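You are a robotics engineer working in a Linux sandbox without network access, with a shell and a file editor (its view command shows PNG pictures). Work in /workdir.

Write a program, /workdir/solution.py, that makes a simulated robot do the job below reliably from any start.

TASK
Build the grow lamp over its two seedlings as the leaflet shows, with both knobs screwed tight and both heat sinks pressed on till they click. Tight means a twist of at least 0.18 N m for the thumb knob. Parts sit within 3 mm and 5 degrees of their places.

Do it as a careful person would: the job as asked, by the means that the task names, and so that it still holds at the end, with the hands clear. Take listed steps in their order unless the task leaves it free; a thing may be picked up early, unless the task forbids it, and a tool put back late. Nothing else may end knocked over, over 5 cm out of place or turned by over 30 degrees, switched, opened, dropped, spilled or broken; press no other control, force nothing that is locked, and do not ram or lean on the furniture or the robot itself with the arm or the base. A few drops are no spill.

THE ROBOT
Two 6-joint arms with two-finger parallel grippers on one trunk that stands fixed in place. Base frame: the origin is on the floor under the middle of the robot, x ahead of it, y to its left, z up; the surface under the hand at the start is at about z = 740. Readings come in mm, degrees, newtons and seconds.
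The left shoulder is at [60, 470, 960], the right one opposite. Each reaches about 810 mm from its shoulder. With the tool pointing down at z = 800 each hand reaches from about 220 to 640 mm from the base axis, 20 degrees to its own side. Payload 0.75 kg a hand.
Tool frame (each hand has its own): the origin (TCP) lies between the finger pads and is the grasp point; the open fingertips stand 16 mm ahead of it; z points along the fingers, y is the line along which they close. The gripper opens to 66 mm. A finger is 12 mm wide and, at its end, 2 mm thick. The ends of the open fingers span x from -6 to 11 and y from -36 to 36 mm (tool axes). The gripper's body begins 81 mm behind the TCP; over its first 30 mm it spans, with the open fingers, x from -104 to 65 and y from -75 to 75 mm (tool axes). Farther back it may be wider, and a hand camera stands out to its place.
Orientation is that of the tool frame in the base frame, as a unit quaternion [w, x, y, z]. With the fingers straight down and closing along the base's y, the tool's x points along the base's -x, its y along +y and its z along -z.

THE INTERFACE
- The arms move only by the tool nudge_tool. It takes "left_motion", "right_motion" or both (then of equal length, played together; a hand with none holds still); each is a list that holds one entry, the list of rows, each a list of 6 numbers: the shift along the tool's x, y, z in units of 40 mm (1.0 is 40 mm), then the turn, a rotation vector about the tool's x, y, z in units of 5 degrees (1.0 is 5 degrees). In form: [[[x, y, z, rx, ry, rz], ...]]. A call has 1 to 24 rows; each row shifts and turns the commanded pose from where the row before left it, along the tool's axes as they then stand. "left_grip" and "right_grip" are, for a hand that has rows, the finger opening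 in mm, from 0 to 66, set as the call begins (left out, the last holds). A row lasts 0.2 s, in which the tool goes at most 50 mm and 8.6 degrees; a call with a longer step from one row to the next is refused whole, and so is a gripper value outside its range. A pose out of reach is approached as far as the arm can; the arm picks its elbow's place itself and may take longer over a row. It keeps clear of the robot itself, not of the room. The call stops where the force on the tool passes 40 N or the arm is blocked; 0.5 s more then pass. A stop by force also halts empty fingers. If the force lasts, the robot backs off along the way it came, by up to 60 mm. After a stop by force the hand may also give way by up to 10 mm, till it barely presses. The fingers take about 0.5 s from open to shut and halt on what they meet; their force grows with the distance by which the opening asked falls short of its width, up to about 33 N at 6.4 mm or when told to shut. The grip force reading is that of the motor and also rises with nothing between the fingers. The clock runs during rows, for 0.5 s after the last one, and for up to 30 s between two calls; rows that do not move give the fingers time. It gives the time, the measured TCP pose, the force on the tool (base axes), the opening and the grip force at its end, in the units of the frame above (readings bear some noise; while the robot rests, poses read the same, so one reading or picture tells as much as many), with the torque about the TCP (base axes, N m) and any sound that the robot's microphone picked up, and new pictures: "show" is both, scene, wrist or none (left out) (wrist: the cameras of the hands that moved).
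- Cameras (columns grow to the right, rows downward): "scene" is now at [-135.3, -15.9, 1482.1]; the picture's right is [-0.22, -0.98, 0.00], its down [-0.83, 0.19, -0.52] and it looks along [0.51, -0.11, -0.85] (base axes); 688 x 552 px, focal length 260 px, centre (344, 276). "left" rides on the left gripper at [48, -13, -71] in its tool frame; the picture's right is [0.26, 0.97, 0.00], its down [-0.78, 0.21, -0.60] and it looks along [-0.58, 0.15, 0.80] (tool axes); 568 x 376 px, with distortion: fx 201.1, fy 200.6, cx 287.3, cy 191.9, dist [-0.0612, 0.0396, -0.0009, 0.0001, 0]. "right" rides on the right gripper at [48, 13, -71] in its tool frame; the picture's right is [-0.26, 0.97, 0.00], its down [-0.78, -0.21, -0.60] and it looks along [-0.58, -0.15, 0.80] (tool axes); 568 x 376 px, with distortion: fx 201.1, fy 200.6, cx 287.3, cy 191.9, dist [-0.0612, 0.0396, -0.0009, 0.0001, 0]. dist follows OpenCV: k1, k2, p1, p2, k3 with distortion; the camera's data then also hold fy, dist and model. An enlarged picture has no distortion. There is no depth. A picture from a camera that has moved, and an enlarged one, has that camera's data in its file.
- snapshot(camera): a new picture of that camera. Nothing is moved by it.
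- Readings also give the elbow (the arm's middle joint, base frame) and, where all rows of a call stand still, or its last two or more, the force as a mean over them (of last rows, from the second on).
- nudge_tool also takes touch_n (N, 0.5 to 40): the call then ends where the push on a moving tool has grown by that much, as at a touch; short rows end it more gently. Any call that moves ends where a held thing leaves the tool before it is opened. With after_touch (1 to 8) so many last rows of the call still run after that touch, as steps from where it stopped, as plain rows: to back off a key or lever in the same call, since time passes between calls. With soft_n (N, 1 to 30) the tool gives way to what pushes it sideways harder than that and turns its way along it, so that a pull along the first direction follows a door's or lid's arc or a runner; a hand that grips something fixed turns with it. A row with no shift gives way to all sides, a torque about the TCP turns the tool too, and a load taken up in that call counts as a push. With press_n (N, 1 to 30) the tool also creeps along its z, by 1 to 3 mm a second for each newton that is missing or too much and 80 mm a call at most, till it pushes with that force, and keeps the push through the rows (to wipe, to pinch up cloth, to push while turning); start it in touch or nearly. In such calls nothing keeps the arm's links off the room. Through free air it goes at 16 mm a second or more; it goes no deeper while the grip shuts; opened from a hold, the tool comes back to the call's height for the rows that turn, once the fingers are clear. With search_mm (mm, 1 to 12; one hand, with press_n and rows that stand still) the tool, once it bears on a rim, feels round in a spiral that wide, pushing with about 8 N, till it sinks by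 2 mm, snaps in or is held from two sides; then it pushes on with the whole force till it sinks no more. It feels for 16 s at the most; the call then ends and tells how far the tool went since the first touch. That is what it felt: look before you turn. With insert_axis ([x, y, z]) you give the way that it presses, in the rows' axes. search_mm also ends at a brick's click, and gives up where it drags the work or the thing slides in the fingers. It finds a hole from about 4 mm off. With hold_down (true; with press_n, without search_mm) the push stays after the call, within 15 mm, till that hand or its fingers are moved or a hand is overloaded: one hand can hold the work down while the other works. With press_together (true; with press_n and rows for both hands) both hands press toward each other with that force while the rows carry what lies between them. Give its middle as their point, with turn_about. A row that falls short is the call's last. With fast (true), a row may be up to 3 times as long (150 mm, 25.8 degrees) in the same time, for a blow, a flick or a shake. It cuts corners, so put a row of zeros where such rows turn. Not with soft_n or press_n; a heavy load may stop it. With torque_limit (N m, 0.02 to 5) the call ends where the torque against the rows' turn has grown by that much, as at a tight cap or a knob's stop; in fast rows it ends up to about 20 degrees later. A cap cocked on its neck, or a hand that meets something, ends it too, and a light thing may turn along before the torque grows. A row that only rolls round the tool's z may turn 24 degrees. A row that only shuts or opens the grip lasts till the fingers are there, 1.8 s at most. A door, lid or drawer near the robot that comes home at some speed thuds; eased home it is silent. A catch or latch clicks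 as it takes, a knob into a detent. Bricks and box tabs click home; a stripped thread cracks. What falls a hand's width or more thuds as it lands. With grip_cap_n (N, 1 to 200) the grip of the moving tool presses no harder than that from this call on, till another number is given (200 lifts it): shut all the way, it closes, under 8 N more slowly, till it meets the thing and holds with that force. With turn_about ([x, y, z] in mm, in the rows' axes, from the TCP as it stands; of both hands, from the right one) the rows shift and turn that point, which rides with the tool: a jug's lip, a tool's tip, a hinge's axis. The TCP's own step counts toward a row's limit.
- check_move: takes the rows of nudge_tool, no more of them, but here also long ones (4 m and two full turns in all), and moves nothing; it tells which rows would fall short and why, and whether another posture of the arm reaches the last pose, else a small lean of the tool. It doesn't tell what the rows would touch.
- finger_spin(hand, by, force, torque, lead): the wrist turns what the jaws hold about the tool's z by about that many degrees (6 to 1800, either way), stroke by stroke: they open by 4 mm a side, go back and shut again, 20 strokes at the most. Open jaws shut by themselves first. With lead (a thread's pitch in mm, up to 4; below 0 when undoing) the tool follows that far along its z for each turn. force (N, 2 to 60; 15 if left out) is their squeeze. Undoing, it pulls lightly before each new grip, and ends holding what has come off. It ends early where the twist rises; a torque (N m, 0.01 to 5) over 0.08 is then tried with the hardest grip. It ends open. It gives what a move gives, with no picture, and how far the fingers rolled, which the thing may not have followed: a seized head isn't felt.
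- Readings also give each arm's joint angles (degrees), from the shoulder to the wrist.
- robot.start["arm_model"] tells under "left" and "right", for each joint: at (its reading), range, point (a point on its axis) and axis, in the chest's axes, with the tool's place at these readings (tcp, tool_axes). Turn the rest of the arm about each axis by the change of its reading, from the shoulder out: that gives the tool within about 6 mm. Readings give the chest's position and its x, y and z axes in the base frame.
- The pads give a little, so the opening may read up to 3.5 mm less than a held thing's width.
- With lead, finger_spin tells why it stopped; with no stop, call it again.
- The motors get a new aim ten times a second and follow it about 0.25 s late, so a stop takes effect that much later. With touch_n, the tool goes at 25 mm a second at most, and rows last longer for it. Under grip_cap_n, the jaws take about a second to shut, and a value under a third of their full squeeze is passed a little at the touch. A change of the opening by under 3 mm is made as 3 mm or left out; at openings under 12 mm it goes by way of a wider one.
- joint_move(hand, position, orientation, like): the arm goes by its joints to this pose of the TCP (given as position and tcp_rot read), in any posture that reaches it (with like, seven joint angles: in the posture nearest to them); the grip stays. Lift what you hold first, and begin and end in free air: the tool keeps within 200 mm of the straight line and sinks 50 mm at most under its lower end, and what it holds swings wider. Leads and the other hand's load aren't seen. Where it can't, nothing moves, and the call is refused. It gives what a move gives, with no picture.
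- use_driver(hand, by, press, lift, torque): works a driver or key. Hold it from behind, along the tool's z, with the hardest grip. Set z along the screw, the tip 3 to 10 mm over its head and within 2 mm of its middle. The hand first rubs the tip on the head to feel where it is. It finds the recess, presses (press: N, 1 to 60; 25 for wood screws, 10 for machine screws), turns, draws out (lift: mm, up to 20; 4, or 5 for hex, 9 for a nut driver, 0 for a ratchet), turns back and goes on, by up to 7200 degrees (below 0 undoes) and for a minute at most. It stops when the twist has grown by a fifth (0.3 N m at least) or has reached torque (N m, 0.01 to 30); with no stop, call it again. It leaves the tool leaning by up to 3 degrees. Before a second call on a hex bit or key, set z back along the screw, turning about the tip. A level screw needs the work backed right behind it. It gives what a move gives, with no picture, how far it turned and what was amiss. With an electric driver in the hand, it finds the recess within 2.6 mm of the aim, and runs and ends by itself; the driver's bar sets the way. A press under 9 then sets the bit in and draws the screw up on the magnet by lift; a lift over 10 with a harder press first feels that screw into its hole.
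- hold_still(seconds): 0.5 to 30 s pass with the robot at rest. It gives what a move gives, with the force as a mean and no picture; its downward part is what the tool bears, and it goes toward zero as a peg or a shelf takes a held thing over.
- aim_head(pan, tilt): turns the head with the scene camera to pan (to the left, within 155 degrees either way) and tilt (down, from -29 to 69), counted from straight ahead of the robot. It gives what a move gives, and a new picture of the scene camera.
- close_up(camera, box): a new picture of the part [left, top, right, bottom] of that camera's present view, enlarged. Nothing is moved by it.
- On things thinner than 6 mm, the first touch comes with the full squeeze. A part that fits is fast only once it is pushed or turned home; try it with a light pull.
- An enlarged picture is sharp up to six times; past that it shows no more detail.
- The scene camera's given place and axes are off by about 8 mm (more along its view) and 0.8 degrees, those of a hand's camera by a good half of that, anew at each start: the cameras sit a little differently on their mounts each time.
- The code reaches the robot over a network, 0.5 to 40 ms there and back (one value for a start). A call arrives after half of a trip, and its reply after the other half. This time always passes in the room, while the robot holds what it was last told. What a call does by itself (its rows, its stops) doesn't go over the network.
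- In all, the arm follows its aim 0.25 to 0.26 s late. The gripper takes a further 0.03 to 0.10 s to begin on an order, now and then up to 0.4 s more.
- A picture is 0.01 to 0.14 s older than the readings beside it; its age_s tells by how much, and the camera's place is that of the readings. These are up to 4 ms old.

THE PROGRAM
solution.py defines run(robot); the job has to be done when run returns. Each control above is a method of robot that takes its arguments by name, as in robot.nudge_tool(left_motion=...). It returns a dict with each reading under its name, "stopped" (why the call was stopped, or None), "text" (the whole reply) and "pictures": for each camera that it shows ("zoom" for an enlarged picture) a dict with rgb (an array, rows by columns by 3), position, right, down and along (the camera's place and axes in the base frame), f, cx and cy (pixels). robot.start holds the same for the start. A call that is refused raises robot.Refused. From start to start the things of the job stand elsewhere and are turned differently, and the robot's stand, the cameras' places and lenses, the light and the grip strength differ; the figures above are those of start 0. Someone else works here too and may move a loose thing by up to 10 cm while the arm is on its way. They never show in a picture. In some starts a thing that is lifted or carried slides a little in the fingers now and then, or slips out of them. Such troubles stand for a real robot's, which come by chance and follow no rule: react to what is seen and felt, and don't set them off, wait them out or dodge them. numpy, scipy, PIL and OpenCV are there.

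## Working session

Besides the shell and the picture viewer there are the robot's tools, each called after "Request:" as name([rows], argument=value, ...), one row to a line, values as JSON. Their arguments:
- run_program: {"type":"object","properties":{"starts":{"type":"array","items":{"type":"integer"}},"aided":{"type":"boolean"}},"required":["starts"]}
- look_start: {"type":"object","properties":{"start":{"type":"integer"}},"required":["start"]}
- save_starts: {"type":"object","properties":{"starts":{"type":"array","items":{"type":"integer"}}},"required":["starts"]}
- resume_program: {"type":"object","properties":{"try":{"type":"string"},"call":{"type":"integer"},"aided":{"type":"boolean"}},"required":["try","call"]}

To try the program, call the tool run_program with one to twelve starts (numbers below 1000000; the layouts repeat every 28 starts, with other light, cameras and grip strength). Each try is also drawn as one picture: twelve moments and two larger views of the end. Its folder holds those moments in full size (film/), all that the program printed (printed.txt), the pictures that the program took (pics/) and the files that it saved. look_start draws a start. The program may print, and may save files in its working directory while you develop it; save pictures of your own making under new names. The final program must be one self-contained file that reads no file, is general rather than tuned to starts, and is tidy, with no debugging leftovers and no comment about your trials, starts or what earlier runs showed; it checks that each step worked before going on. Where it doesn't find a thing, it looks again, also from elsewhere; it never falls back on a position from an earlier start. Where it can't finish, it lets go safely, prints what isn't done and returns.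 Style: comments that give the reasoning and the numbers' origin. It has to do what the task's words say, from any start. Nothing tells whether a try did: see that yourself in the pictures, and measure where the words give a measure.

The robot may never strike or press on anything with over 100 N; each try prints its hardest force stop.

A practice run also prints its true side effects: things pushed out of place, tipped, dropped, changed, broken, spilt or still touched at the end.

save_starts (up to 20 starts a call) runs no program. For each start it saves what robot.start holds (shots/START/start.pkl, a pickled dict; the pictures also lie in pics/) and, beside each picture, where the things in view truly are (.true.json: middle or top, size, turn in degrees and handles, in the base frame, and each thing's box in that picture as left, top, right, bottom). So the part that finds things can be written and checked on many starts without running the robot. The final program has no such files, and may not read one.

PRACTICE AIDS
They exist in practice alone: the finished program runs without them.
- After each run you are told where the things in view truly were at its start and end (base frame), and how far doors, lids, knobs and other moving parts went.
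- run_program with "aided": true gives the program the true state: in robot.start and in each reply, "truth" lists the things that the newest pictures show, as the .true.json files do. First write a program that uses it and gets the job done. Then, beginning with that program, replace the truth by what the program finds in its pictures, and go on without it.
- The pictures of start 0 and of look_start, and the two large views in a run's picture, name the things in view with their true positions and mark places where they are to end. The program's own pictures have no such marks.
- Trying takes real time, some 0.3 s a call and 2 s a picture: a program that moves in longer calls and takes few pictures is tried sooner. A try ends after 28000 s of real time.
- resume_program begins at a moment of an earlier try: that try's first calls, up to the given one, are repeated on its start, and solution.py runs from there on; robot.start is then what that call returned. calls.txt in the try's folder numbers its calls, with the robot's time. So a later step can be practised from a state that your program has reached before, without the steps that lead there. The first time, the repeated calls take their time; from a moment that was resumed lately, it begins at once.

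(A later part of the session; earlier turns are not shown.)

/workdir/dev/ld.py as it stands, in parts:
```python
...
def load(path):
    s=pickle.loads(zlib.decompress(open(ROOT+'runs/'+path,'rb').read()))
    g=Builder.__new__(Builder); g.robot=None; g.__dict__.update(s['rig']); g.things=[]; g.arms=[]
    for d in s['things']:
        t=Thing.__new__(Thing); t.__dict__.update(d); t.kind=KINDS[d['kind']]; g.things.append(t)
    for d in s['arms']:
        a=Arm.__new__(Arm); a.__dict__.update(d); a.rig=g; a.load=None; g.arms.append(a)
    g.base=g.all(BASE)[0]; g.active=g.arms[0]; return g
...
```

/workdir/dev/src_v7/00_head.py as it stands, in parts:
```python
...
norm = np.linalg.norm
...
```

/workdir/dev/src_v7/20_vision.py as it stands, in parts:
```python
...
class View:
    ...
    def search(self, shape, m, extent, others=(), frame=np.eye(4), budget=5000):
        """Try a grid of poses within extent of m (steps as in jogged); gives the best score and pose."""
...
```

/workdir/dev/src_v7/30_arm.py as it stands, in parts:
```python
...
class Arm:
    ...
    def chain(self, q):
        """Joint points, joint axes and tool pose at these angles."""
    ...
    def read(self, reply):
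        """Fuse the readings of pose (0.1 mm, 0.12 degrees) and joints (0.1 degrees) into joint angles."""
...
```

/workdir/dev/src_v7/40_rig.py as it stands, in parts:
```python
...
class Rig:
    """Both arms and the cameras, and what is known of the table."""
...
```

View /workdir/pics/a.png

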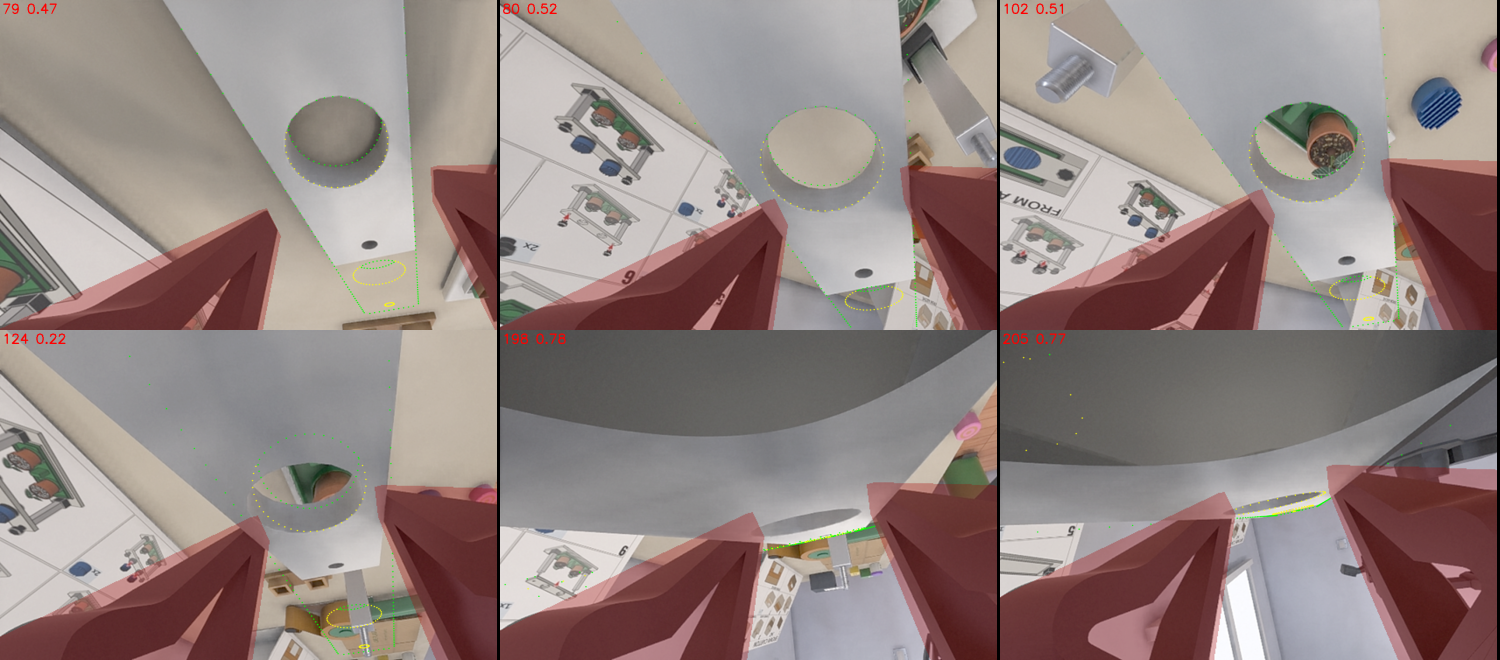

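```bash
cd /workdir/dev; export OMP_NUM_THREADS=1; cat lg.py | head -12; python3 lg.py 031_start48 264 270;  python3 lg.py 031_start48 282 288; python3 lg.py 031_start40 940 945; sed -n '935,965p' ../runs/031_start40/out.txt | cut -c1-140 | grep -v "grip\|line"
```

```text
import sys,pickle,glob
ROOT='/workdir/'
exec(''.join(open(f).read() for f in sorted(glob.glob(ROOT+'src/*.py'))))
np.set_printoptions(precision=2,suppress=True,linewidth=200)
class Fake:
    def __init__(s,n): s.start=pickle.load(open(ROOT+'shots/%d/start.pkl'%n,'rb'))
g=Rig(Fake(0)); L=pickle.load(open(ROOT+'runs/%s/log.pkl'%sys.argv[1],'rb'))
for n in range(int(sys.argv[2]),int(sys.argv[3])+1):
    name,k,r,st=L[n-1]
    if name!='nudge_tool': print(n,name); continue
    i=0 if 'right_motion' in k else 1; a=g.arms[i]; q,aim=st[i]
    for row in k[a.name+'_motion'][0]: aim=aim@pose(np.array(row[:3])*40,np.array(row[3:])*5)
264 l 24 q [ 26.76  66.14  34.61  20.73  67.35 -64.3 ] aim-q [ 0.14 -0.26 -1.1  -0.1   0.4   0.08] span 593/595 dz 9.1 F [-6.8, 4.0, 3.6]  
265 l 1 q [ 26.78  66.22  34.11  20.61  67.86 -64.38] aim-q [ 0.12 -0.34 -0.61  0.02 -0.11  0.16] span 594/595 dz 7.5 F [-19.8, 9.3, 1.9]  
266 close_up
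267 l 5 q [ 26.81  67.14  33.41  20.33  67.56 -64.31] aim-q [-0.02 -0.34 -0.52  0.34 -0.09 -0.07] span 595/595 dz 7.3 F [-18.2, 8.2, 2.3]  
268 l 6 q [ 26.9   67.49  31.97  20.4   68.28 -64.08] aim-q [-0.11 -0.69  0.93  0.27 -0.82 -0.31] span 596/595 dz 3.0 F [-17.0, 7.5, 1.7]  
269 l 4 q [ 26.86  68.28  31.46  20.59  67.06 -64.09] aim-q [-0.08 -0.05  0.6   0.24 -0.88 -0.75] span 597/596 dz -2.2 F [-6.3, 2.7, 4.1]  
270 hold_still
282 close_up
283 l 5 q [ 27.09  67.03  33.35  20.63  67.58 -64.26] aim-q [-0.31 -0.27 -0.3   0.05 -0.23 -0.15] span 595/595 dz 5.0 F [4.1, -2.1, 2.7]  
284 l 6 q [ 26.64  67.72  32.42  20.38  68.56 -64.39] aim-q [ 0.14 -0.96  0.63  0.31 -1.21 -0.02] span 596/595 dz 8.1 F [-17.7, 6.9, 1.9]  
285 l 6 q [ 26.78  67.69  31.95  20.47  68.6  -64.28] aim-q [-0.   -0.92  1.1   0.21 -1.25 -0.14] span 596/595 dz 4.8 F [-12.4, 5.2, 2.2]  
286 l 6 q [ 27.15  67.11  33.73  20.59  66.96 -64.  ] aim-q [-0.37 -0.34 -0.68  0.09  0.39 -0.42] span 594/595 dz 7.7 F [-19.0, 9.7, 2.0]  
287 l 4 q [ 26.81  68.06  30.71  20.82  67.33 -64.58] aim-q [-0.03  0.14  1.5   0.03 -1.26 -0.29] span 597/596 dz -9.6 F [-26.3, 12.4, 5.1]  
288 hold_still
940 l 9 q [46.1  44.8  38.62 -2.4  74.35  2.82] aim-q [ 0.08 -2.82  0.81  0.07 -0.93  0.08] span 589/588 dz 26.8 F [14.5, -13.7, 3.0]  
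941 close_up
942 close_up
943 l 5 q [46.03 43.43 43.2  -1.   71.04 -0.25] aim-q [-0.17 -2.22 -0.88  0.24  0.28 -0.24] span 583/584 dz 29.7 F [13.9, -14.9, 3.3]  
944 l 5 q [45.94 43.07 47.93 -0.79 66.27 -0.35] aim-q [-0.08 -0.61  0.28  0.07 -0.65 -0.22] span 575/575 dz 5.7 F [3.7, -3.9, 2.5]  
945 hold_still
 944  1536   TROUBLE the fingers met something over the heat sink
 944  1536 recover
 946  1540   survey [501.42  12.79 950.54]
 954  1546     stock#5 gone () new () missing ()
 954  1546 straighten heat sink[504  10 919] bar[503  61 894]
 956  1552   fit#208 heat sink 0.84 [504.19   9.41 918.98] yaw -92.4 tilt 0.3 d [0.1 0.2 0.2 0.1 0.  0.1]
 957  1552   fit#209 bar 0.91 [503.34  60.87 893.35] yaw 91.6 tilt 0.5 d [-0.3 -0.2 -0.3  0.1  0.  -0. ]
 959  1556   glide 2 err [ 0.9 -0.4  1.6] [-0.1 -0.2  0.3]
 963  1561   fit#210 heat sink 0.90 [503.49   9.04 919.18] yaw -92.5 tilt 0.5 d [ 0.4 -0.7  0.2  0.1  0.2 -0.1]
 964  1563   let_go L heat sink
 969  1569   fit#211 heat sink 0.93 [505.9    7.69 918.17] yaw -88.2 tilt 0.3 d [ 1.2  2.5 -1.  -0.1 -0.4  4.3]
 970  1569   fit#212 bar 0.90 [503.66  60.58 893.04] yaw 91.6 tilt 0.6 d [-0.3 -0.3 -0.3  0.1  0.1 -0. ]
 971  1574 doubts []
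 971  1574 cpu 127
```

```bash
cd /workdir; python3 - <<'E'
import glob,re,collections
D=collections.defaultdict(list)
for d in sorted(glob.glob('runs/029_*')+glob.glob('runs/03[01]_*')):
    L=open(d+'/out.txt').read().split('\n')
    for i,l in enumerate(L):
        m=re.search(r' pick \w (\D+)\[',l)
        if m:
            for k in L[i+1:i+4]:
                f=re.search(r'fit#(\d+) (\D+) (\d\.\d\d)',k)
                if f: D[m.group(1)].append((float(f.group(3)),d[5:].replace('start','')+'#'+f.group(1))); break
for k,v in D.items():
    v.sort(); print(k,len(v),'median %.2f'%v[len(v)//2][0],' '.join('%.2f:%s'%x for x in v[:7]))
E
```

```text
saucer 24 median 0.82 0.50:031_42#42 0.69:031_48#42 0.73:031_43#42 0.74:029_46#42 0.76:029_45#42 0.77:029_44#42 0.78:029_47#42
pot 57 median 0.82 0.19:031_57#58 0.59:031_55#81 0.61:031_55#52 0.66:029_46#52 0.66:031_39#52 0.69:030_53#58 0.69:031_39#46
light module 48 median 0.96 0.93:029_44#159 0.93:030_50#169 0.93:030_52#159 0.93:031_56#162 0.94:029_46#146 0.94:030_54#161 0.94:030_59#145
shade 47 median 0.80 0.71:031_40#169 0.74:029_44#64 0.74:030_50#159 0.74:031_49#150 0.75:031_56#154 0.76:030_52#151 0.76:031_55#48
heat sink 52 median 0.89 0.00:029_47#159 0.82:029_44#167 0.84:031_41#326 0.85:030_54#170 0.86:029_46#157 0.86:030_59#160 0.87:029_44#69
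post 74 median 0.87 0.36:030_53#73 0.65:031_39#102 0.65:031_49#80 0.67:031_48#72 0.67:031_49#79 0.68:031_40#87 0.70:031_49#81
bar 31 median 0.91 0.33:031_60#72 0.42:030_50#82 0.47:031_41#79 0.86:030_50#87 0.86:031_60#74 0.87:029_45#69 0.87:029_47#77
knob 63 median 0.85 0.02:031_48#120 0.04:029_46#116 0.81:030_50#94 0.81:031_48#98 0.82:029_44#115 0.82:031_42#92 0.83:029_44#88
```

```bash
cd /workdir/dev; export OMP_NUM_THREADS=1; cat > sp.py <<'E'
import sys,pickle,glob,re
ROOT='/workdir/'
exec(''.join(open(f).read() for f in sorted(glob.glob(ROOT+'src/*.py'))))
class Fake:
    def __init__(s,n): s.start=pickle.load(open(ROOT+'shots/%d/start.pkl'%n,'rb'))
g=Rig(Fake(0)); R=[]
for d in sorted(sum([glob.glob(ROOT+'runs/%s_*'%r) for r in sys.argv[1:]],[])):
    L=pickle.load(open(d+'/log.pkl','rb')); T=open(d+'/out.txt').read().split('\n')
    for k,l in enumerate(T[:-1]):
        m=re.match(r' *(\d+) +\d+ +glide (\d) err \[(.*?)\]',l); m2=re.search(r'line z\S+ err \[(.*?)\].*F \[(.*?)\]',T[k+1])
        if m and m2:
            name,kw,r,st=L[int(m.group(1))-1]; i=0 if 'right_motion' in kw else 1; a=g.arms[i]; q=st[i][0]
            if float(m2.group(2).split(',')[2])<6: R.append([norm(a.chain(q)[0][3]-a.shoulder),int(m.group(2)),*map(float,m.group(3).split()),*map(float,m2.group(1).split())])
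R=np.array(R)
for lo,hi in zip([0,450,500,540,560,570,580,585,590,594],[450,500,540,560,570,580,585,590,594,610]):
    S=R[(R[:,0]>=lo)&(R[:,0]<hi)]
    if len(S): print(lo,hi,len(S),'glides %.1f'%S[:,1].mean(),'rms glide',np.sqrt((S[:,2:5]**2).mean(0)).round(1),'next line',np.sqrt((S[:,5:8]**2).mean(0)).round(1),'max z',np.abs(S[:,7]).max())
E
python3 sp.py 029 030 031; cd ..; python3 dev/show.py 031_start49 79 80 81 82
```

```text
0 450 124 glides 1.8 rms glide [0.6 0.6 0.8] next line [0.9 0.8 0.8] max z 3.2
450 500 91 glides 2.1 rms glide [0.7 1.1 0.8] next line [1.  1.1 1. ] max z 4.5
500 540 149 glides 2.2 rms glide [0.6 0.6 1. ] next line [0.7 0.8 0.9] max z 3.0
540 560 88 glides 2.5 rms glide [0.7 0.7 1.2] next line [1.  0.8 1.4] max z 3.9
560 570 61 glides 2.4 rms glide [0.5 0.5 1.1] next line [0.8 0.8 1.9] max z 9.1
570 580 113 glides 2.6 rms glide [0.5 0.6 1.5] next line [1.  0.8 2.1] max z 5.0
580 585 92 glides 2.5 rms glide [0.6 0.5 1.8] next line [0.6 0.8 1.7] max z 8.3
585 590 81 glides 2.4 rms glide [0.5 0.6 1.6] next line [0.7 0.9 1.7] max z 4.8
590 594 52 glides 2.5 rms glide [0.8 0.6 1.9] next line [1.  0.9 2. ] max z 5.4
594 610 17 glides 2.7 rms glide [1.  0.9 2.3] next line [2.5 0.9 6. ] max z 17.0
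```

View /workdir/pics/a.png

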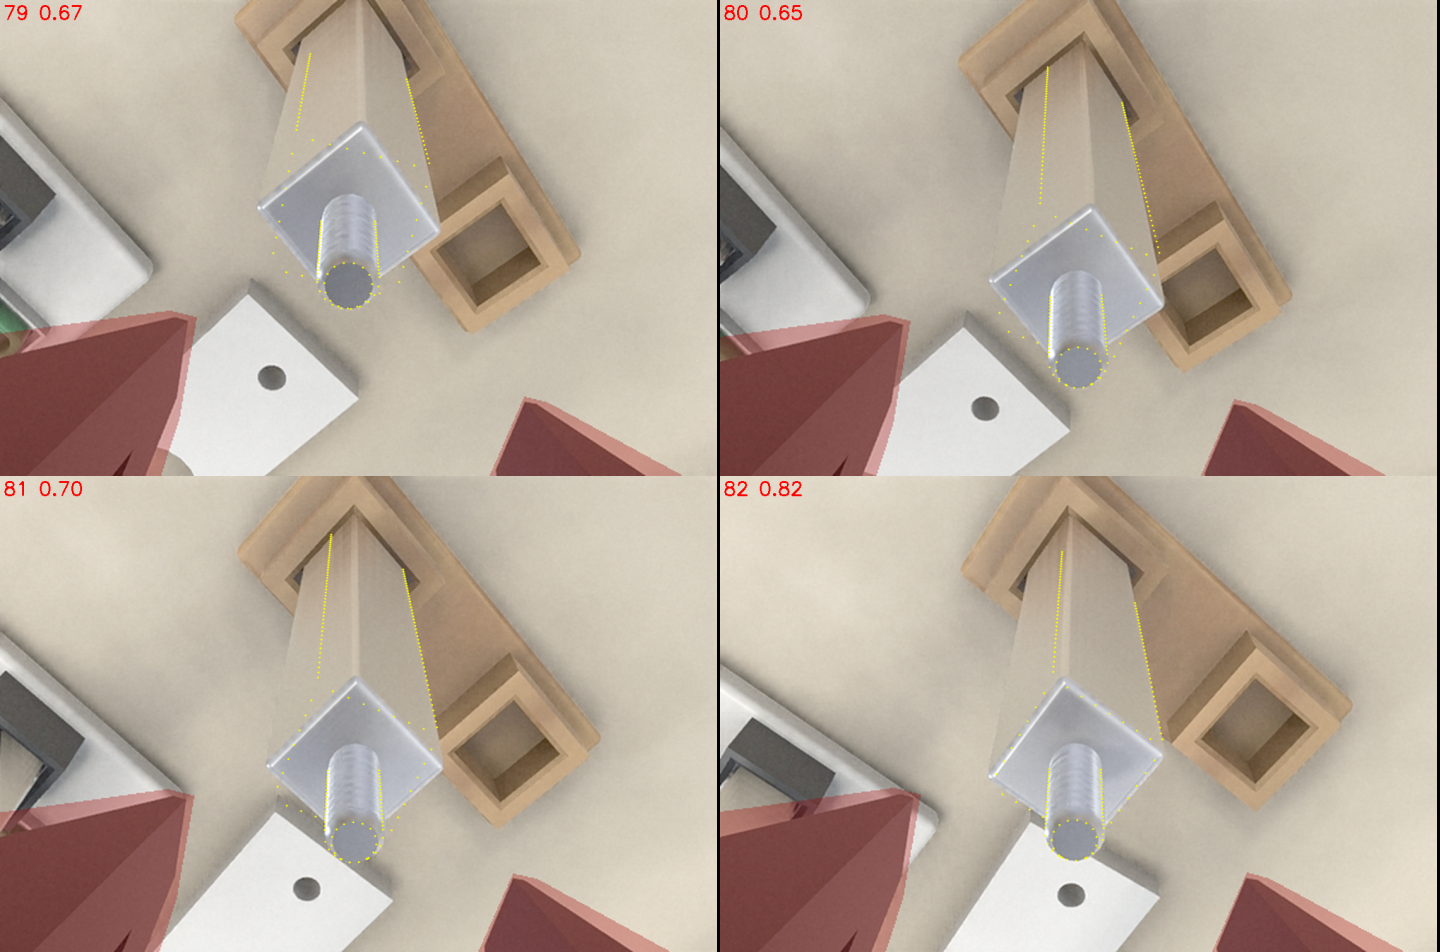

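```bash
cd /workdir; wc -l src/*.py; cat src/00_head.py src/10_shapes.py src/15_parts.py
```

```text
    92 src/00_head.py
   145 src/10_shapes.py
   142 src/15_parts.py
   172 src/20_vision.py
   196 src/30_arm.py
   233 src/40_rig.py
   216 src/45_survey.py
   207 src/50_plan.py
   250 src/55_handling.py
   295 src/60_job.py
  1948 total
import itertools
import re

import cv2
import numpy as np
from scipy import ndimage
from scipy.optimize import least_squares
from scipy.spatial.transform import Rotation

inv = np.linalg.inv
norm = np.linalg.norm
TABLE = 740.0  # height of the work top (task text)
UP = np.array([0.0, 0.0, 1.0])


class Trouble(Exception):
    """A step did not work out."""


# ---------------------------------------------------------------- poses (mm, degrees)

def turn(vector):
    return cv2.Rodrigues(np.radians(np.asarray(vector, float)))[0]


def turn_of(rot):
    return np.degrees(Rotation.from_matrix(rot).as_rotvec())


def pose(at=(0, 0, 0), by=(0, 0, 0)):
    """4x4 pose from a position and a rotation (vector or matrix)."""
    m = np.eye(4)
    m[:3, :3] = by if np.ndim(by) == 2 else turn(by)
    m[:3, 3] = at
    return m


def apply(m, points):
    return np.asarray(points) @ m[:3, :3].T + m[:3, 3]


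def shifted(m, by):
    return pose(by) @ m


def raised(m, height):
    return shifted(m, height * UP)


def yaw_of(m):
    return np.degrees(np.arctan2(m[1, 0], m[0, 0]))


def tilt_of(m):
    return np.degrees(np.arccos(np.clip(m[2, 2], -1, 1)))


def upright(at, yaw=0.0):
    return pose(at, (0, 0, yaw))


def standing(m):
    return upright(m[:3, 3], yaw_of(m))


def swivel(point, angle):
    """A turn about the upright line through a point."""
    return upright(point, angle) @ pose(-np.asarray(point))


def wrap(angle, period=360.0):
    return (angle + period / 2) % period - period / 2


def between(a, b, part):
    """The pose that part of the straight way from a to b."""
    return pose(a[:3, 3] + part * (b[:3, 3] - a[:3, 3]),
                turn(part * turn_of(b[:3, :3] @ a[:3, :3].T)) @ a[:3, :3])


def span_of(a, b):
    """The length of that way; a degree of turn counts as 5 mm."""
    return max(norm(b[:3, 3] - a[:3, 3]), 5 * norm(turn_of(a[:3, :3].T @ b[:3, :3])))


def tool_pose(at, heading=0.0, lean=0.0):
    """Fingers down, then leant towards heading; they close level, across the heading.

    The hand camera looks along the heading. With a positive lean it hangs under the fingers.
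    """
    return pose(at, turn((0, 0, heading)) @ turn((0, 180 - lean, 0)))


# ---------------------------------------------------------------- shapes

# In Lab: the direction in which each colour differs from the table and the other parts.
BLACK, WHITE, GREEN, BLUE = (-1, 0, 0), (0.6, 0, -0.8), (-0.3, -0.95, 0), (-0.5, 0, -0.87)
PINK, CLAY, WOOD, STEEL = (0, 0.87, -0.5), (-0.45, 0.85, 0.25), (-0.7, 0.3, 0.65), (0, 0, 0)


class Edges:
    """Edge samples: place, direction, outward direction, expected colour step, weight."""

    def __init__(self, table):
        self.table = table
        self.at, self.along, self.out, self.hue = (table[:, i:i + 3] for i in (0, 3, 6, 9))
        self.weight = table[:, 12]

    def only(self, keep):
        return Edges(self.table[keep])


class Solid:
    """A profile swept round an upright axis, or round a rectangle of half sizes core.

    The profile runs counter-clockwise in (radius, height). Each point carries the weight of its ring of
    edges where that is an outline and where it is a crease, and that of the side edges up to the next point.
    lobes is the height of eight waves round it; bevel is how much its rounded corners lack.
    """

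    def __init__(self, hue, profile, at=(0, 0), core=None, spacing=2.5, lobes=0.0, bevel=0.0):
        self.hue, self.at, self.core = hue, np.array([*at, 0.0]), core
        self.spacing, self.lobes, self.bevel = spacing, lobes, bevel
        self.profile = np.array([[*point, 0, 0, 0][:5] for point in profile], float)
        self.corner = self.profile[:, :2].min(0) - 0.2
        cells = np.round((self.profile[:, :2] - self.corner) * 10).astype(np.int32)
        filled = cv2.fillPoly(np.zeros(cells.max(0)[::-1] + 3, np.uint8), [cells], 1)
        self.filled = cv2.erode(filled, np.ones((3, 3), np.uint8)) > 0
        self.hull = np.vstack([self.ring(r, z)[0] + self.at for r, z in self.profile[:, :2] if r > 0])

    def radius(self, points):
        x, y = points[..., 0] - self.at[0], points[..., 1] - self.at[1]
        if self.core is None:
            return np.hypot(x, y) - (self.lobes and self.lobes * np.cos(8 * np.arctan2(y, x)))
        return np.maximum(np.maximum(np.abs(x) - self.core[0], np.abs(y) - self.core[1]), 0)

    def contains(self, points):
        rows, columns = self.filled.shape
        r = np.clip((np.maximum(self.radius(points), 0.2) - self.corner[0]) * 10 + 0.5, 0, columns - 1)
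        z = np.clip((points[..., 2] - self.corner[1]) * 10 + 0.5, 0, rows - 1)
        return self.filled[z.astype(int), r.astype(int)]

    def ring(self, r, z):
        """Points round the solid and the level outward direction at each."""
        if self.core is None:
            angle = np.linspace(0, 2 * np.pi, max(12, int(2 * np.pi * r / self.spacing)), endpoint=False)
            out = np.column_stack([np.cos(angle), np.sin(angle), 0 * angle])
            points = (r + self.lobes * np.cos(8 * angle))[:, None] * out + z * UP
            out = np.cross(np.roll(points, -1, 0) - np.roll(points, 1, 0), UP) if self.lobes else out
            return points, out / norm(out, axis=1)[:, None]
        points, outs = [], []
        for axis, sign in itertools.product((0, 1), (-1, 1)):
            half = self.core[1 - axis] + r
            count = max(3, int(2 * half / self.spacing))
            out = np.tile(sign * np.eye(3)[axis], (count, 1))
            points.append((self.core[axis] + r) * out + z * UP
                          + np.outer(np.linspace(-half, half, count + 2)[1:-1], np.eye(3)[1 - axis]))
            outs.append(out)
        return np.vstack(points), np.vstack(outs)

    def edges(self, eye):
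        """Rows of edge samples that face the eye; an edge is an outline where only one of its faces does."""
        eye, rows = eye - self.at, [np.zeros((0, 13))]

        def add(points, along, first, second, outline, crease):
            facing = sum(((eye - points) * face).sum(1) > 0 for face in (first, second))
            weight = np.choose(facing, [0, outline, crease])
            rows.append(np.column_stack([points + self.at, along + 0 * points, first + second + 0 * points,
                                         np.outer(facing == 1, self.hue), weight])[weight > 0])

        run = np.roll(self.profile[:, :2], -1, 0) - self.profile[:, :2]
        normals = run[:, ::-1] * (1, -1) / norm(run, axis=1)[:, None]
        for i, (r, z, outline, crease, side) in enumerate(self.profile):
            (nr, nz), (dr, dz) = normals[i], run[i]
            if outline or crease:
                points, out = self.ring(r, z)
                add(points, np.cross(UP, out), normals[i - 1, 0] * out + normals[i - 1, 1] * UP, nr * out + nz * UP,
                    outline, crease)
            if not side:
                continue
            part = np.linspace(0, 1, max(2, int(norm(run[i]) / self.spacing)) + 2)[1:-1, None]
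            if self.core is not None:
                for sx, sy in itertools.product((-1, 1), (-1, 1)):
                    out = np.array([sx, sy, 0])
                    points = out * (*self.core, 0) + (r + part * dr - self.bevel) * out + (z + part * dz) * UP
                    add(points, dr * out + dz * UP, np.array([sx * nr, 0, nz]), np.array([0, sy * nr, nz]), side,
                        0.3 * side)
                continue
            grazing = (r - nz * (eye[2] - z) / nr) / np.hypot(*eye[:2])
            for sign in (-1, 1) if abs(grazing) < 0.9 else ():
                angle = np.arctan2(eye[1], eye[0]) + sign * np.arccos(grazing)
                out = np.array([np.cos(angle), np.sin(angle), 0])
                row = np.r_[dr * out + dz * UP, nr * out + nz * UP, self.hue, side]
                rows.append(np.column_stack([self.at + (r + part * dr) * out + (z + part * dz) * UP,
                                             np.tile(row, (len(part), 1))]))
        return np.vstack(rows)


class Shape:
    """Solids with upright bores (x, y, radius) through them. The origin is the middle of the foot."""

    def __init__(self, *solids, bores=()):
        self.solids, self.bores = solids, bores
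        self.hull = np.vstack([solid.hull for solid in solids])
        self.low, self.high = self.hull.min(0) - 0.5, self.hull.max(0) + 0.5

    def contains(self, points, hue=None):
        inside = np.zeros(points.shape[:-1], bool)
        for solid in self.solids:
            if hue is None or solid.hue == hue:
                inside |= solid.contains(points)
        for x, y, r in self.bores:
            inside &= np.hypot(points[..., 0] - x, points[..., 1] - y) > r + 0.1
        return inside

    def hides(self, points, eye, hue=None, sign=1):
        """Whether the shape lies on the way from each point to the eye (sign -1: behind the point)."""
        ray = sign * (eye - points) / norm(eye - points, axis=1)[:, None] + 1e-9
        ends = np.sort([(self.low - points) / ray, (self.high - points) / ray], axis=0)
        enter, leave = np.maximum(ends[0].max(1), 0.8), ends[1].min(1)
        hit = enter < leave
        depth = enter[hit, None] + np.outer((leave - enter)[hit], np.linspace(0, 1, 40) ** 1.5)
        hit[hit] = self.contains(points[hit, None] + depth[..., None] * ray[hit, None], hue).any(1)
        return hit

    def edges(self, eye):
        tables = []
        for solid in self.solids:
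            edges = Edges(solid.edges(eye))
            # An outline that lies over more of the same colour is only a crease.
            own = edges.hue.any(1) & self.hides(edges.at + 0.5 * edges.out, eye, solid.hue, -1)
            edges.hue[own] = 0
            edges.weight[own] *= 0.4
            tables.append(edges.table)
        edges = Edges(np.vstack(tables))
        return edges.only(~self.hides(edges.at + 0.1 * edges.out, eye))



# ---------------------------------------------------------------- the parts (sizes measured in close-ups)

HOLE, STUD = 52.0, 118.0  # from the lamp's middle to its big holes and to its posts
PLATE, SHOULDER, POST_TOP, BAR_TOP = 14.5, 140.0, 164.0, 14.0


class Kind:
    """A sort of part: its shape, and how it is gripped.

    symmetry is the turn that leaves it looking the same (0: round); keyed says that its turn counts at its
    place. tip is the lowest height on it that the fingertips may go to; headings and offsets list the grips.
    fill is how much of its picture must have its colour; thread how far it has to be screwed down.
    Any part may slide 10 mm in the fingers and still be held, and one that is gripped low by slide mm more.
    """

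    def __init__(self, name, shape, symmetry=0, keyed=False, width=0.0, tip=0.0, headings=range(0, 360, 15),
                 offsets=(0,), force=200, bulk=None, fill=0.5, thread=0.0, slide=0.0):
        self.name, self.shape, self.symmetry, self.keyed = name, shape, symmetry, keyed
        self.width, self.tip, self.headings, self.offsets, self.force = width, tip, headings, offsets, force
        self.bulk = [solid.hull for solid in shape.solids + ((bulk,) if bulk else ())]
        self.height = max(hull[:, 2].max() for hull in self.bulk)
        self.radius = norm(shape.hull[:, :2], axis=1).max()
        self.fill, self.thread, self.slide = fill, thread, slide
        self.opening = min(66.0, width + 20)
        self.hover = self.height - tip + 12  # how far above the grip the open fingers are clear of it
        self.per_mm = np.degrees(1 / max(shape.high[0], 25))  # the turn that moves its ends by 1 mm
        self.surround = 35 if name == "bar" else shape.high[0] * 1.25 + 15  # how much round its place is looked at

    def grip(self, heading, lean, offset=0.0):
        """The tool's pose in the part's frame. The pads bear 9 mm ahead of the TCP and end 16 mm ahead of it."""
        c, s = np.cos(np.radians(lean)), np.sin(np.radians(lean))
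        return upright((0, 0, 0), heading) @ tool_pose((-offset - 9 * s, 0, self.tip + 16 * c + 6 * s), 0, lean)


BASE = Kind("base", Shape(
    Solid(WHITE, [(0, 0), (3.6, 0), (6, 2.4, .4), (6, PLATE - 2.4, .4), (3.6, PLATE, .4), (0, PLATE)],
          core=(130, 44), spacing=6),
    Solid(WHITE, [(5.8, 14), (9, 14), (9, 20.5, .2, .2), (5.8, 20.5, .2, .3)], core=(90, 33), spacing=6),
    *[Solid(BLACK, [(10.3, 10), (14.3, 10), (14.3, PLATE, 1, 1, 1), (14.3, 38, 1, .5), (12.3, 38, 0, .3),
                    (10.3, 36, 0, .3)], (x, 0), (0, 0)) for x in (-STUD, STUD)]), 180)

SAUCER = Kind("saucer", Shape(
    Solid(GREEN, [(0, 0), (7.3, 0), (8, 1, 1), (8, 12.2, 1), (7.2, 13, 1), (5.3, 13, 0, .3), (5.3, 2.5), (0, 2.5)],
          core=(87, 30), spacing=4),
    *[Solid(GREEN, [(21.4, 2.5, 0, .2), (24, 2.5, 0, .2), (24, 12.5, .7, .7), (21.4, 12.5, .7, .7)], (x, 0))
      for x in (-HOLE, HOLE)],
    Solid(GREEN, [(0, 2.5), (6, 2.5), (6, 33.3, .4, .3), (0, 34)], core=(0, 9.5))),
    180, True, width=12, tip=14, headings=(90, 270))

# Only the pot is fitted in pictures, but its leaves take room. It is thin plastic, so the grip is capped.
POT = Kind("pot", Shape(
    Solid(CLAY, [(0, 0), (20.1, 0, 1, 0, 1), (24.3, 38.5), (26.2, 38.5, 1, .3, 1), (26.2, 50.5, 1, .5),
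                 (24.1, 50.5, 0, 1), (24.1, 46), (0, 46)])),
    width=52.4, tip=33, force=15, fill=0.12, bulk=Solid(GREEN, [(0, 50), (30, 50), (30, 80), (0, 80)]))

POST = Kind("post", Shape(
    Solid(STEEL, [(0, 0), (9.7, .3, 1, .5), (10, 1, 0, 0, .5), (10, SHOULDER - 1), (9.7, SHOULDER - .3, 1, .5),
                  (9, SHOULDER), (0, SHOULDER)], core=(0, 0), bevel=0.28),
    Solid(STEEL, [(0, SHOULDER), (3.9, SHOULDER, 0, 0, .5), (3.9, 162, .3, 0, .5), (2.95, POST_TOP, 1, .5),
                  (0, POST_TOP)], spacing=1.2)),
    90, True, width=20, tip=105, headings=(0, 90, 180, 270), slide=22)

HOLDER = Kind("post holder", Shape(
    Solid(WOOD, [(0, 0), (5, 0, 1), (5, 10, 1, .3), (0, 10)], core=(17, 53), spacing=4),
    *[Solid(WOOD, [(11.7, 9), (16.7, 9, 0, 0, .5), (16.7, 28, .5, .5), (11.7, 28, 0, .7)], (0, y), (0, 0))
      for y in (-33, 33)]), 180, fill=0.3)

BAR_BORES = [(sign * x, 0, r) for sign in (-1, 1) for x, r in ((HOLE, 18.2), (STUD, 4.2))]
BAR = Kind("bar", Shape(
    Solid(WHITE, [(0, 0), (5, 0, .7, 0, .5), (5, BAR_TOP, .7, .3), (0, BAR_TOP)], core=(129, 21), spacing=5),
    *[Solid(WHITE, [(r, 0, .3, .3), (r + 2, 0), (r + 2, BAR_TOP), (r, BAR_TOP, 1, 1)], (x, y), spacing=1 + r / 12)
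      for x, y, r in BAR_BORES], bores=BAR_BORES),
    180, True, width=52, tip=1.5, headings=(0, 180), offsets=(0, 30, 60, 90))

KNOB = Kind("knob", Shape(
    Solid(BLACK, [(0, 0), (9, 0, 1, .5, 1), (9, 15), (0, 15)], spacing=1.5),
    Solid(BLACK, [(0, 13.5), (13.8, 13.5, 1, .2), (13.8, 24.8, 1, .2), (12.6, 26, 1, .2), (0, 26)],
          spacing=1.2, lobes=0.7)),
    45, width=28.5, tip=11, thread=7)

SHADE = Kind("shade", Shape(
    Solid(BLACK, [(14, 0), (16.4, 0, 1), (17.9, 1.5, 1, 0, 1), (17.9, 26), (23, 26, 1, .2, 1), (23, 37, 1, .4),
                  (20, 37, 0, .2, 1), (20, 42.5, 1, .2), (18.5, 44, 1, .4), (14.5, 44, 0, .3), (13.3, 42.8, 0, .3),
                  (13.3, 36), (8.8, 36, .5, .3), (8.8, 26, .5, .3)])),
    width=46, tip=27.5)

MODULE = Kind("light module", Shape(
    Solid(PINK, [(0, 0), (12, 0, 1), (13, 1, 1, 0, 1), (13, 17, 1, .2), (12, 18, 1, .2), (9, 18, 0, 1),
                 (6, 18, 0, 1), (3, 18, 0, 1), (0, 18)], spacing=2)),
    width=26, tip=9)

SINK = Kind("heat sink", Shape(
    Solid(BLUE, [(0, 17), (20.4, 17), (20.4, 0), (24, 0, 1, .5, 1), (24, 22, 1, .3), (0, 22)]),
    *[Solid(BLUE, [(0, 21), (1, 21, 0, 0, .3), (1, 31, .7, .4), (0, 31)], (6 * i, 0), (0, half - 1), spacing=3.5)
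      for i, half in enumerate((14, 19.7, 22.6, 23.6, 22.6, 19.7, 14), -3)]),
    180, True, width=48, tip=4)

# The shut fingertips press on top of the fins, across them so that they can't wedge between two.
FINS = Kind("heat sink", SINK.shape, width=-20, tip=31, headings=[h % 360 for h in range(-45, 226, 15) if not 45 < h < 135])

# Sections of one finger: z, x from and to, y from and to (outwards from its pad); tool axes.
FINGER = [(17, -6.5, 7.5, 0, 3), (-25, -17, 19, 1.5, 20), (-50, -24, 26, 3, 29), (-64, -28, 30, 4, 31)]


def finger_sections(gap, side):
    return np.array([[(x, side * (gap / 2 + y), z) for x in (x0, x1) for y in (y0, y1)]
                     for z, x0, x1, y0, y1 in FINGER], float)


def grid(*spans, pitch=14.0):
    """Points that fill a box."""
    return np.array(list(itertools.product(*[np.linspace(a, b, int(np.ceil((b - a) / pitch)) + 1) for a, b in spans])))


# The gripper behind its fingers, with some room to spare: finger rail, camera bracket, camera, motor.
BODY = np.vstack([grid((-36, 36), (-80, 80), (-74, -74)), grid((-24, 24), (-80, 80), (-112, -112)),
                  grid((-109, -36), (-48, 48), (-76, -76)), grid((-109, -109), (-48, 48), (-140, -90)),
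                  grid((40, 70), (-36, 36), (-60, -60)), grid((72, 72), (-36, 36), (-115, -74)),
                  grid((45, 45), (-42, 42), (-225, -120))])


def gripper_points(gap):
    """The fingers' last 6 mm are left out: they go close to the table, whose height is known only that well."""
    corners = np.array([finger_sections(gap, side) for side in (-1, 1)])
    fingers = np.linspace(corners[:, :-1], corners[:, 1:], 4).reshape(-1, 3)
    return np.vstack([np.minimum(fingers, (np.inf, np.inf, 10)), BODY])


class Thing:
    """A part as last seen."""

    def __init__(self, kind, m):
        self.kind, self.pose = kind, m
        self.measured = self.fitted = False  # seen by a hand's camera; built in
        self.seen_from = 1000.0  # the camera's distance when it was last measured as a place for another part
        self.turned, self.twists = 0, []  # how far a knob has been screwed, and the twists felt on the way

    @property
    def at(self):
        return self.pose[:3, 3]
```

```bash
cd /workdir; cat src/20_vision.py
```

```text
# ---------------------------------------------------------------- pictures and outline fitting

SEEN = 0.45  # the share of an outline that must lie on edges; a wrong match gets about 0.3


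def camera_pose(picture):
    u, _, v = np.linalg.svd(np.column_stack([picture["right"], picture["down"], picture["along"]]))
    return pose(picture["position"], u @ v)


def jogged(m, step, frame):
    """The pose m moved by a step (shifts, turns) given in that frame of the part."""
    return m @ frame @ pose(step[:3], step[3:]) @ inv(frame)


class View:
    """An enlarged (so undistorted) picture, with the camera's pose and whatever blocks its sight."""

    def __init__(self, picture, camera):
        self.rgb = picture["rgb"]
        self.lab = cv2.cvtColor(self.rgb.astype(np.float32) / 255, cv2.COLOR_RGB2Lab)
        self.f = picture["f"]
        self.middle = np.array([picture["cx"], picture["cy"]]) - 0.5
        self.size = np.array(self.rgb.shape[1::-1])
        self.camera = camera
        self.blocked = np.zeros(self.rgb.shape[:2], np.uint8)

    def pixels(self, points, camera=None):
        seen = apply(inv(self.camera if camera is None else camera), points)
        return self.middle + self.f * seen[..., :2] / np.maximum(seen[..., 2:], 5.0)

    def block(self, corners):
        """Mark the picture of a convex body as not to be trusted."""
        hull = cv2.convexHull(np.clip(self.pixels(corners), -2e4, 2e4).astype(np.int32))
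        cv2.fillConvexPoly(self.blocked, hull, 1)

    def open_at(self, uv):
        x, y = np.clip(np.round(uv), 0, self.size - 1).astype(int).T
        return (uv > 3).all(1) & (uv < self.size - 4).all(1) & (self.blocked[y, x] == 0)

    def on_plane(self, uv, height):
        ray = self.camera[:3, :3] @ np.append((np.asarray(uv) - self.middle) / self.f, 1)
        return self.camera[:3, 3] + ray * (height - self.camera[2, 3]) / ray[2]

    def scale(self, point):
        """Pixels per mm at that point."""
        return self.f / max(apply(inv(self.camera), point)[2], 20.0)

    def outline(self, shape, m, others=()):
        """The edges of the shape at pose m that this view shows: samples, pixels, outward normals."""
        eye = self.camera[:3, 3]
        edges = shape.edges(apply(inv(m), eye))
        points = apply(m, edges.at)
        uv = self.pixels(points)
        keep = self.open_at(uv)
        for other, where in others:
            keep[keep] = ~other.hides(apply(inv(where), points[keep]), apply(inv(where), eye))
        edges, points, uv = edges.only(keep), points[keep], uv[keep]
        along = self.pixels(points + 0.05 * edges.along @ m[:3, :3].T) - uv
        normal = along[:, ::-1] * (1, -1) / (norm(along, axis=1)[:, None] + 1e-9)
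        outward = self.pixels(points + 0.05 * edges.out @ m[:3, :3].T) - uv
        return edges, uv, normal * np.where((normal * outward).sum(1) < 0, -1, 1)[:, None]

    def find_edges(self, edges, uv, normal, span):
        """Look span pixels either way along each normal; gives the offsets and strengths of the best steps."""
        steps = np.arange(-span - 2, span + 2.01, 0.5)
        profile = 0
        for aside in (-2, -1, 0, 1, 2):
            at = (uv + aside * normal[:, ::-1] * (1, -1))[:, None] + steps[:, None] * normal[:, None]
            profile = profile + cv2.remap(self.lab, at.astype(np.float32), None, cv2.INTER_LINEAR,
                                          borderMode=cv2.BORDER_REPLICATE) / 5
        change, steps = profile[:, :-4] - profile[:, 4:], steps[2:-2]
        # Against other things a part's colour says which way the step must go; a crease may go either way.
        strength = np.where(edges.hue.any(1)[:, None], np.maximum((change * edges.hue[:, None]).sum(2), 0),
                            norm(change, axis=2))
        peak = np.zeros(strength.shape, bool)
        peak[:, 1:-1] = (strength[:, 1:-1] >= strength[:, 2:]) & (strength[:, 1:-1] > strength[:, :-2])
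        best = np.clip((np.sqrt(strength) * peak * np.exp(-(steps / span) ** 2)).argmax(1), 1, len(steps) - 2)
        a, b, c = (strength[np.arange(len(uv)), best + k] for k in (-1, 0, 1))
        offset = steps[best] + 0.25 * np.clip((a - c) / np.minimum(a - 2 * b + c, -1e-6), -2, 2)
        return offset, b * peak[np.arange(len(uv)), best]

    def search(self, shape, m, extent, others=(), frame=np.eye(4), budget=5000):
        """Try a grid of poses within extent of m (steps as in jogged); gives the best score and pose."""
        edges, uv, normal = self.outline(shape, m, others)
        if len(uv) < 8:
            return 0.0, m
        few = slice(None, None, len(uv) // 160 + 1)
        edges, uv, normal, extent = edges.only(few), uv[few], normal[few], np.array(extent, float)
        # The grid is as fine as the budget allows, and the picture is blurred to match it.
        travel = extent * [np.percentile(norm(self.pixels(apply(jogged(m, d, frame), edges.at)) - uv, axis=1), 80)
                           for d in np.eye(6)]
        pitch = 1.5
        while np.prod(2 * np.round(travel / pitch) + 1) > budget:
            pitch *= 1.15
        counts = np.round(travel / pitch).astype(int)
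        grid = np.array(list(itertools.product(*[np.arange(-n, n + 1) / max(n, 1) for n in counts])))
        moves = grid * extent
        turned = apply(inv(frame), edges.at) @ Rotation.from_rotvec(-moves[:, 3:], degrees=True).as_matrix()
        shrink = max(1.0, pitch / 2)
        small = cv2.resize(cv2.GaussianBlur(self.lab, (0, 0), 0.45 * pitch), None, fx=1 / shrink, fy=1 / shrink)
        gx, gy = (cv2.Sobel(small, cv2.CV_32F, dx, 1 - dx) * pitch / shrink / 6 for dx in (1, 0))
        cells = np.clip((self.pixels(apply(m @ frame, turned + moves[:, None, :3])) + 0.5) / shrink, 0,
                        np.array(small.shape[1::-1]) - 1).astype(int)
        score = np.zeros(len(moves))
        for i, ((c, s), hue, weight) in enumerate(zip(normal, edges.hue, edges.weight)):
            x, y = gx[cells[:, i, 1], cells[:, i, 0]], gy[cells[:, i, 1], cells[:, i, 0]]
            step = np.maximum(-(c * x + s * y) @ hue, 0) if hue.any() else norm(c * x + s * y, axis=1)
            score += weight * np.tanh(np.maximum(step - norm(c * y - s * x, axis=1), 0) / 5)
        score *= (1 - 0.03 * (grid ** 2).sum(1)) / (edges.weight.sum() + 3)
        best = jogged(m, moves[score.argmax()], frame)
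        if pitch > 3.5:
            return self.search(shape, best, extent * np.minimum(1.7 / np.maximum(counts, 1), 0.7), others, frame)
        return score.max(), best


def edge_weights(edges, offset, strength, span):
    """Faint edges and those far off the outline count for little."""
    return edges.weight * np.clip(strength / 8, 0, 1) / (1 + (offset / (0.3 * span)) ** 2) ** 2


def fit(views, shape, start, freedom, spans=(2.5, 1.5, 1.0, 0.7), others=(), prior=None, frame=np.eye(4)):
    """Refine a pose till the shape's edges lie on those in the views.

    freedom is how far the pose may be from the prior (steps as in jogged), spans how far
    edges are sought in each round (mm). Gives the pose, the matched share of the outline and the covariance.
    """
    m, prior, stiffness = start, start if prior is None else prior, np.diag(1 / np.square(freedom, dtype=float))
    for span_mm in spans:
        found = []
        for view in views:
            edges, uv, normal = view.outline(shape, m, others)
            if len(uv):
                span = max(2.0, span_mm * view.scale(m[:3, 3]))
                offset, strength = view.find_edges(edges, uv, normal, span)
                found.append((view, edges, uv + offset[:, None] * normal, normal, strength, span))
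        if not found:
            return m, 0.0, inv(stiffness)
        for _ in range(3):
            drift = inv(prior @ frame) @ m @ frame
            lhs, rhs = stiffness.copy(), -stiffness @ np.r_[drift[:3, 3], turn_of(drift[:3, :3])]
            matched = total = 0
            for view, edges, target, normal, strength, span in found:
                miss = [((view.pixels(apply(jogged(m, d, frame), edges.at)) - target) * normal).sum(1)
                        for d in np.vstack([np.zeros(6), 0.01 * np.eye(6)])]
                slope = (np.column_stack(miss[1:]) - miss[0][:, None]) / 0.01
                # Neighbouring samples err alike, so each is taken as good to half a search span only.
                weight = edge_weights(edges, miss[0], strength, span) / (0.5 * span) ** 2
                lhs += slope.T @ (weight[:, None] * slope)
                rhs -= slope.T @ (weight * miss[0])
                matched += edges.weight[(np.abs(miss[0]) < 0.55 * span) & (strength > 2.5)].sum()
                total += edges.weight.sum()
            step = np.linalg.solve(lhs, rhs)
            m, share = jogged(m, step, frame), matched / (total + 3)
    return m, share, inv(lhs)



def locate(views, shape, m, extent, freedom, others=(), frame=np.eye(4)):
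    """Search the first view within extent of m, then fit in all; gives what fit gives."""
    count = int(np.ceil(extent[5] / 12))  # the outline is worked out anew every 24 degrees
    yaws = (np.arange(count) * 2 + 1 - count) * extent[5] / count if count else [0]
    extent = (*extent[:5], extent[5] / max(count, 1))
    _, start = max((views[0].search(shape, jogged(m, (0, 0, 0, 0, 0, yaw), frame), extent, others, frame)
                    for yaw in yaws), key=lambda found: found[0])
    # The prior keeps the height and tilt that are expected, at the place and turn that were found.
    drift = inv(m @ frame) @ start @ frame
    prior = jogged(m, (*drift[:2, 3], 0, 0, 0, yaw_of(drift)), frame)
    pixel = 1 / views[0].scale(start[:3, 3])
    return fit(views, shape, start, freedom, np.maximum((1.6, 1.1, 0.7, 0.6), np.array((6, 4, 3, 2.5)) * pixel),
               others, prior, frame)
```

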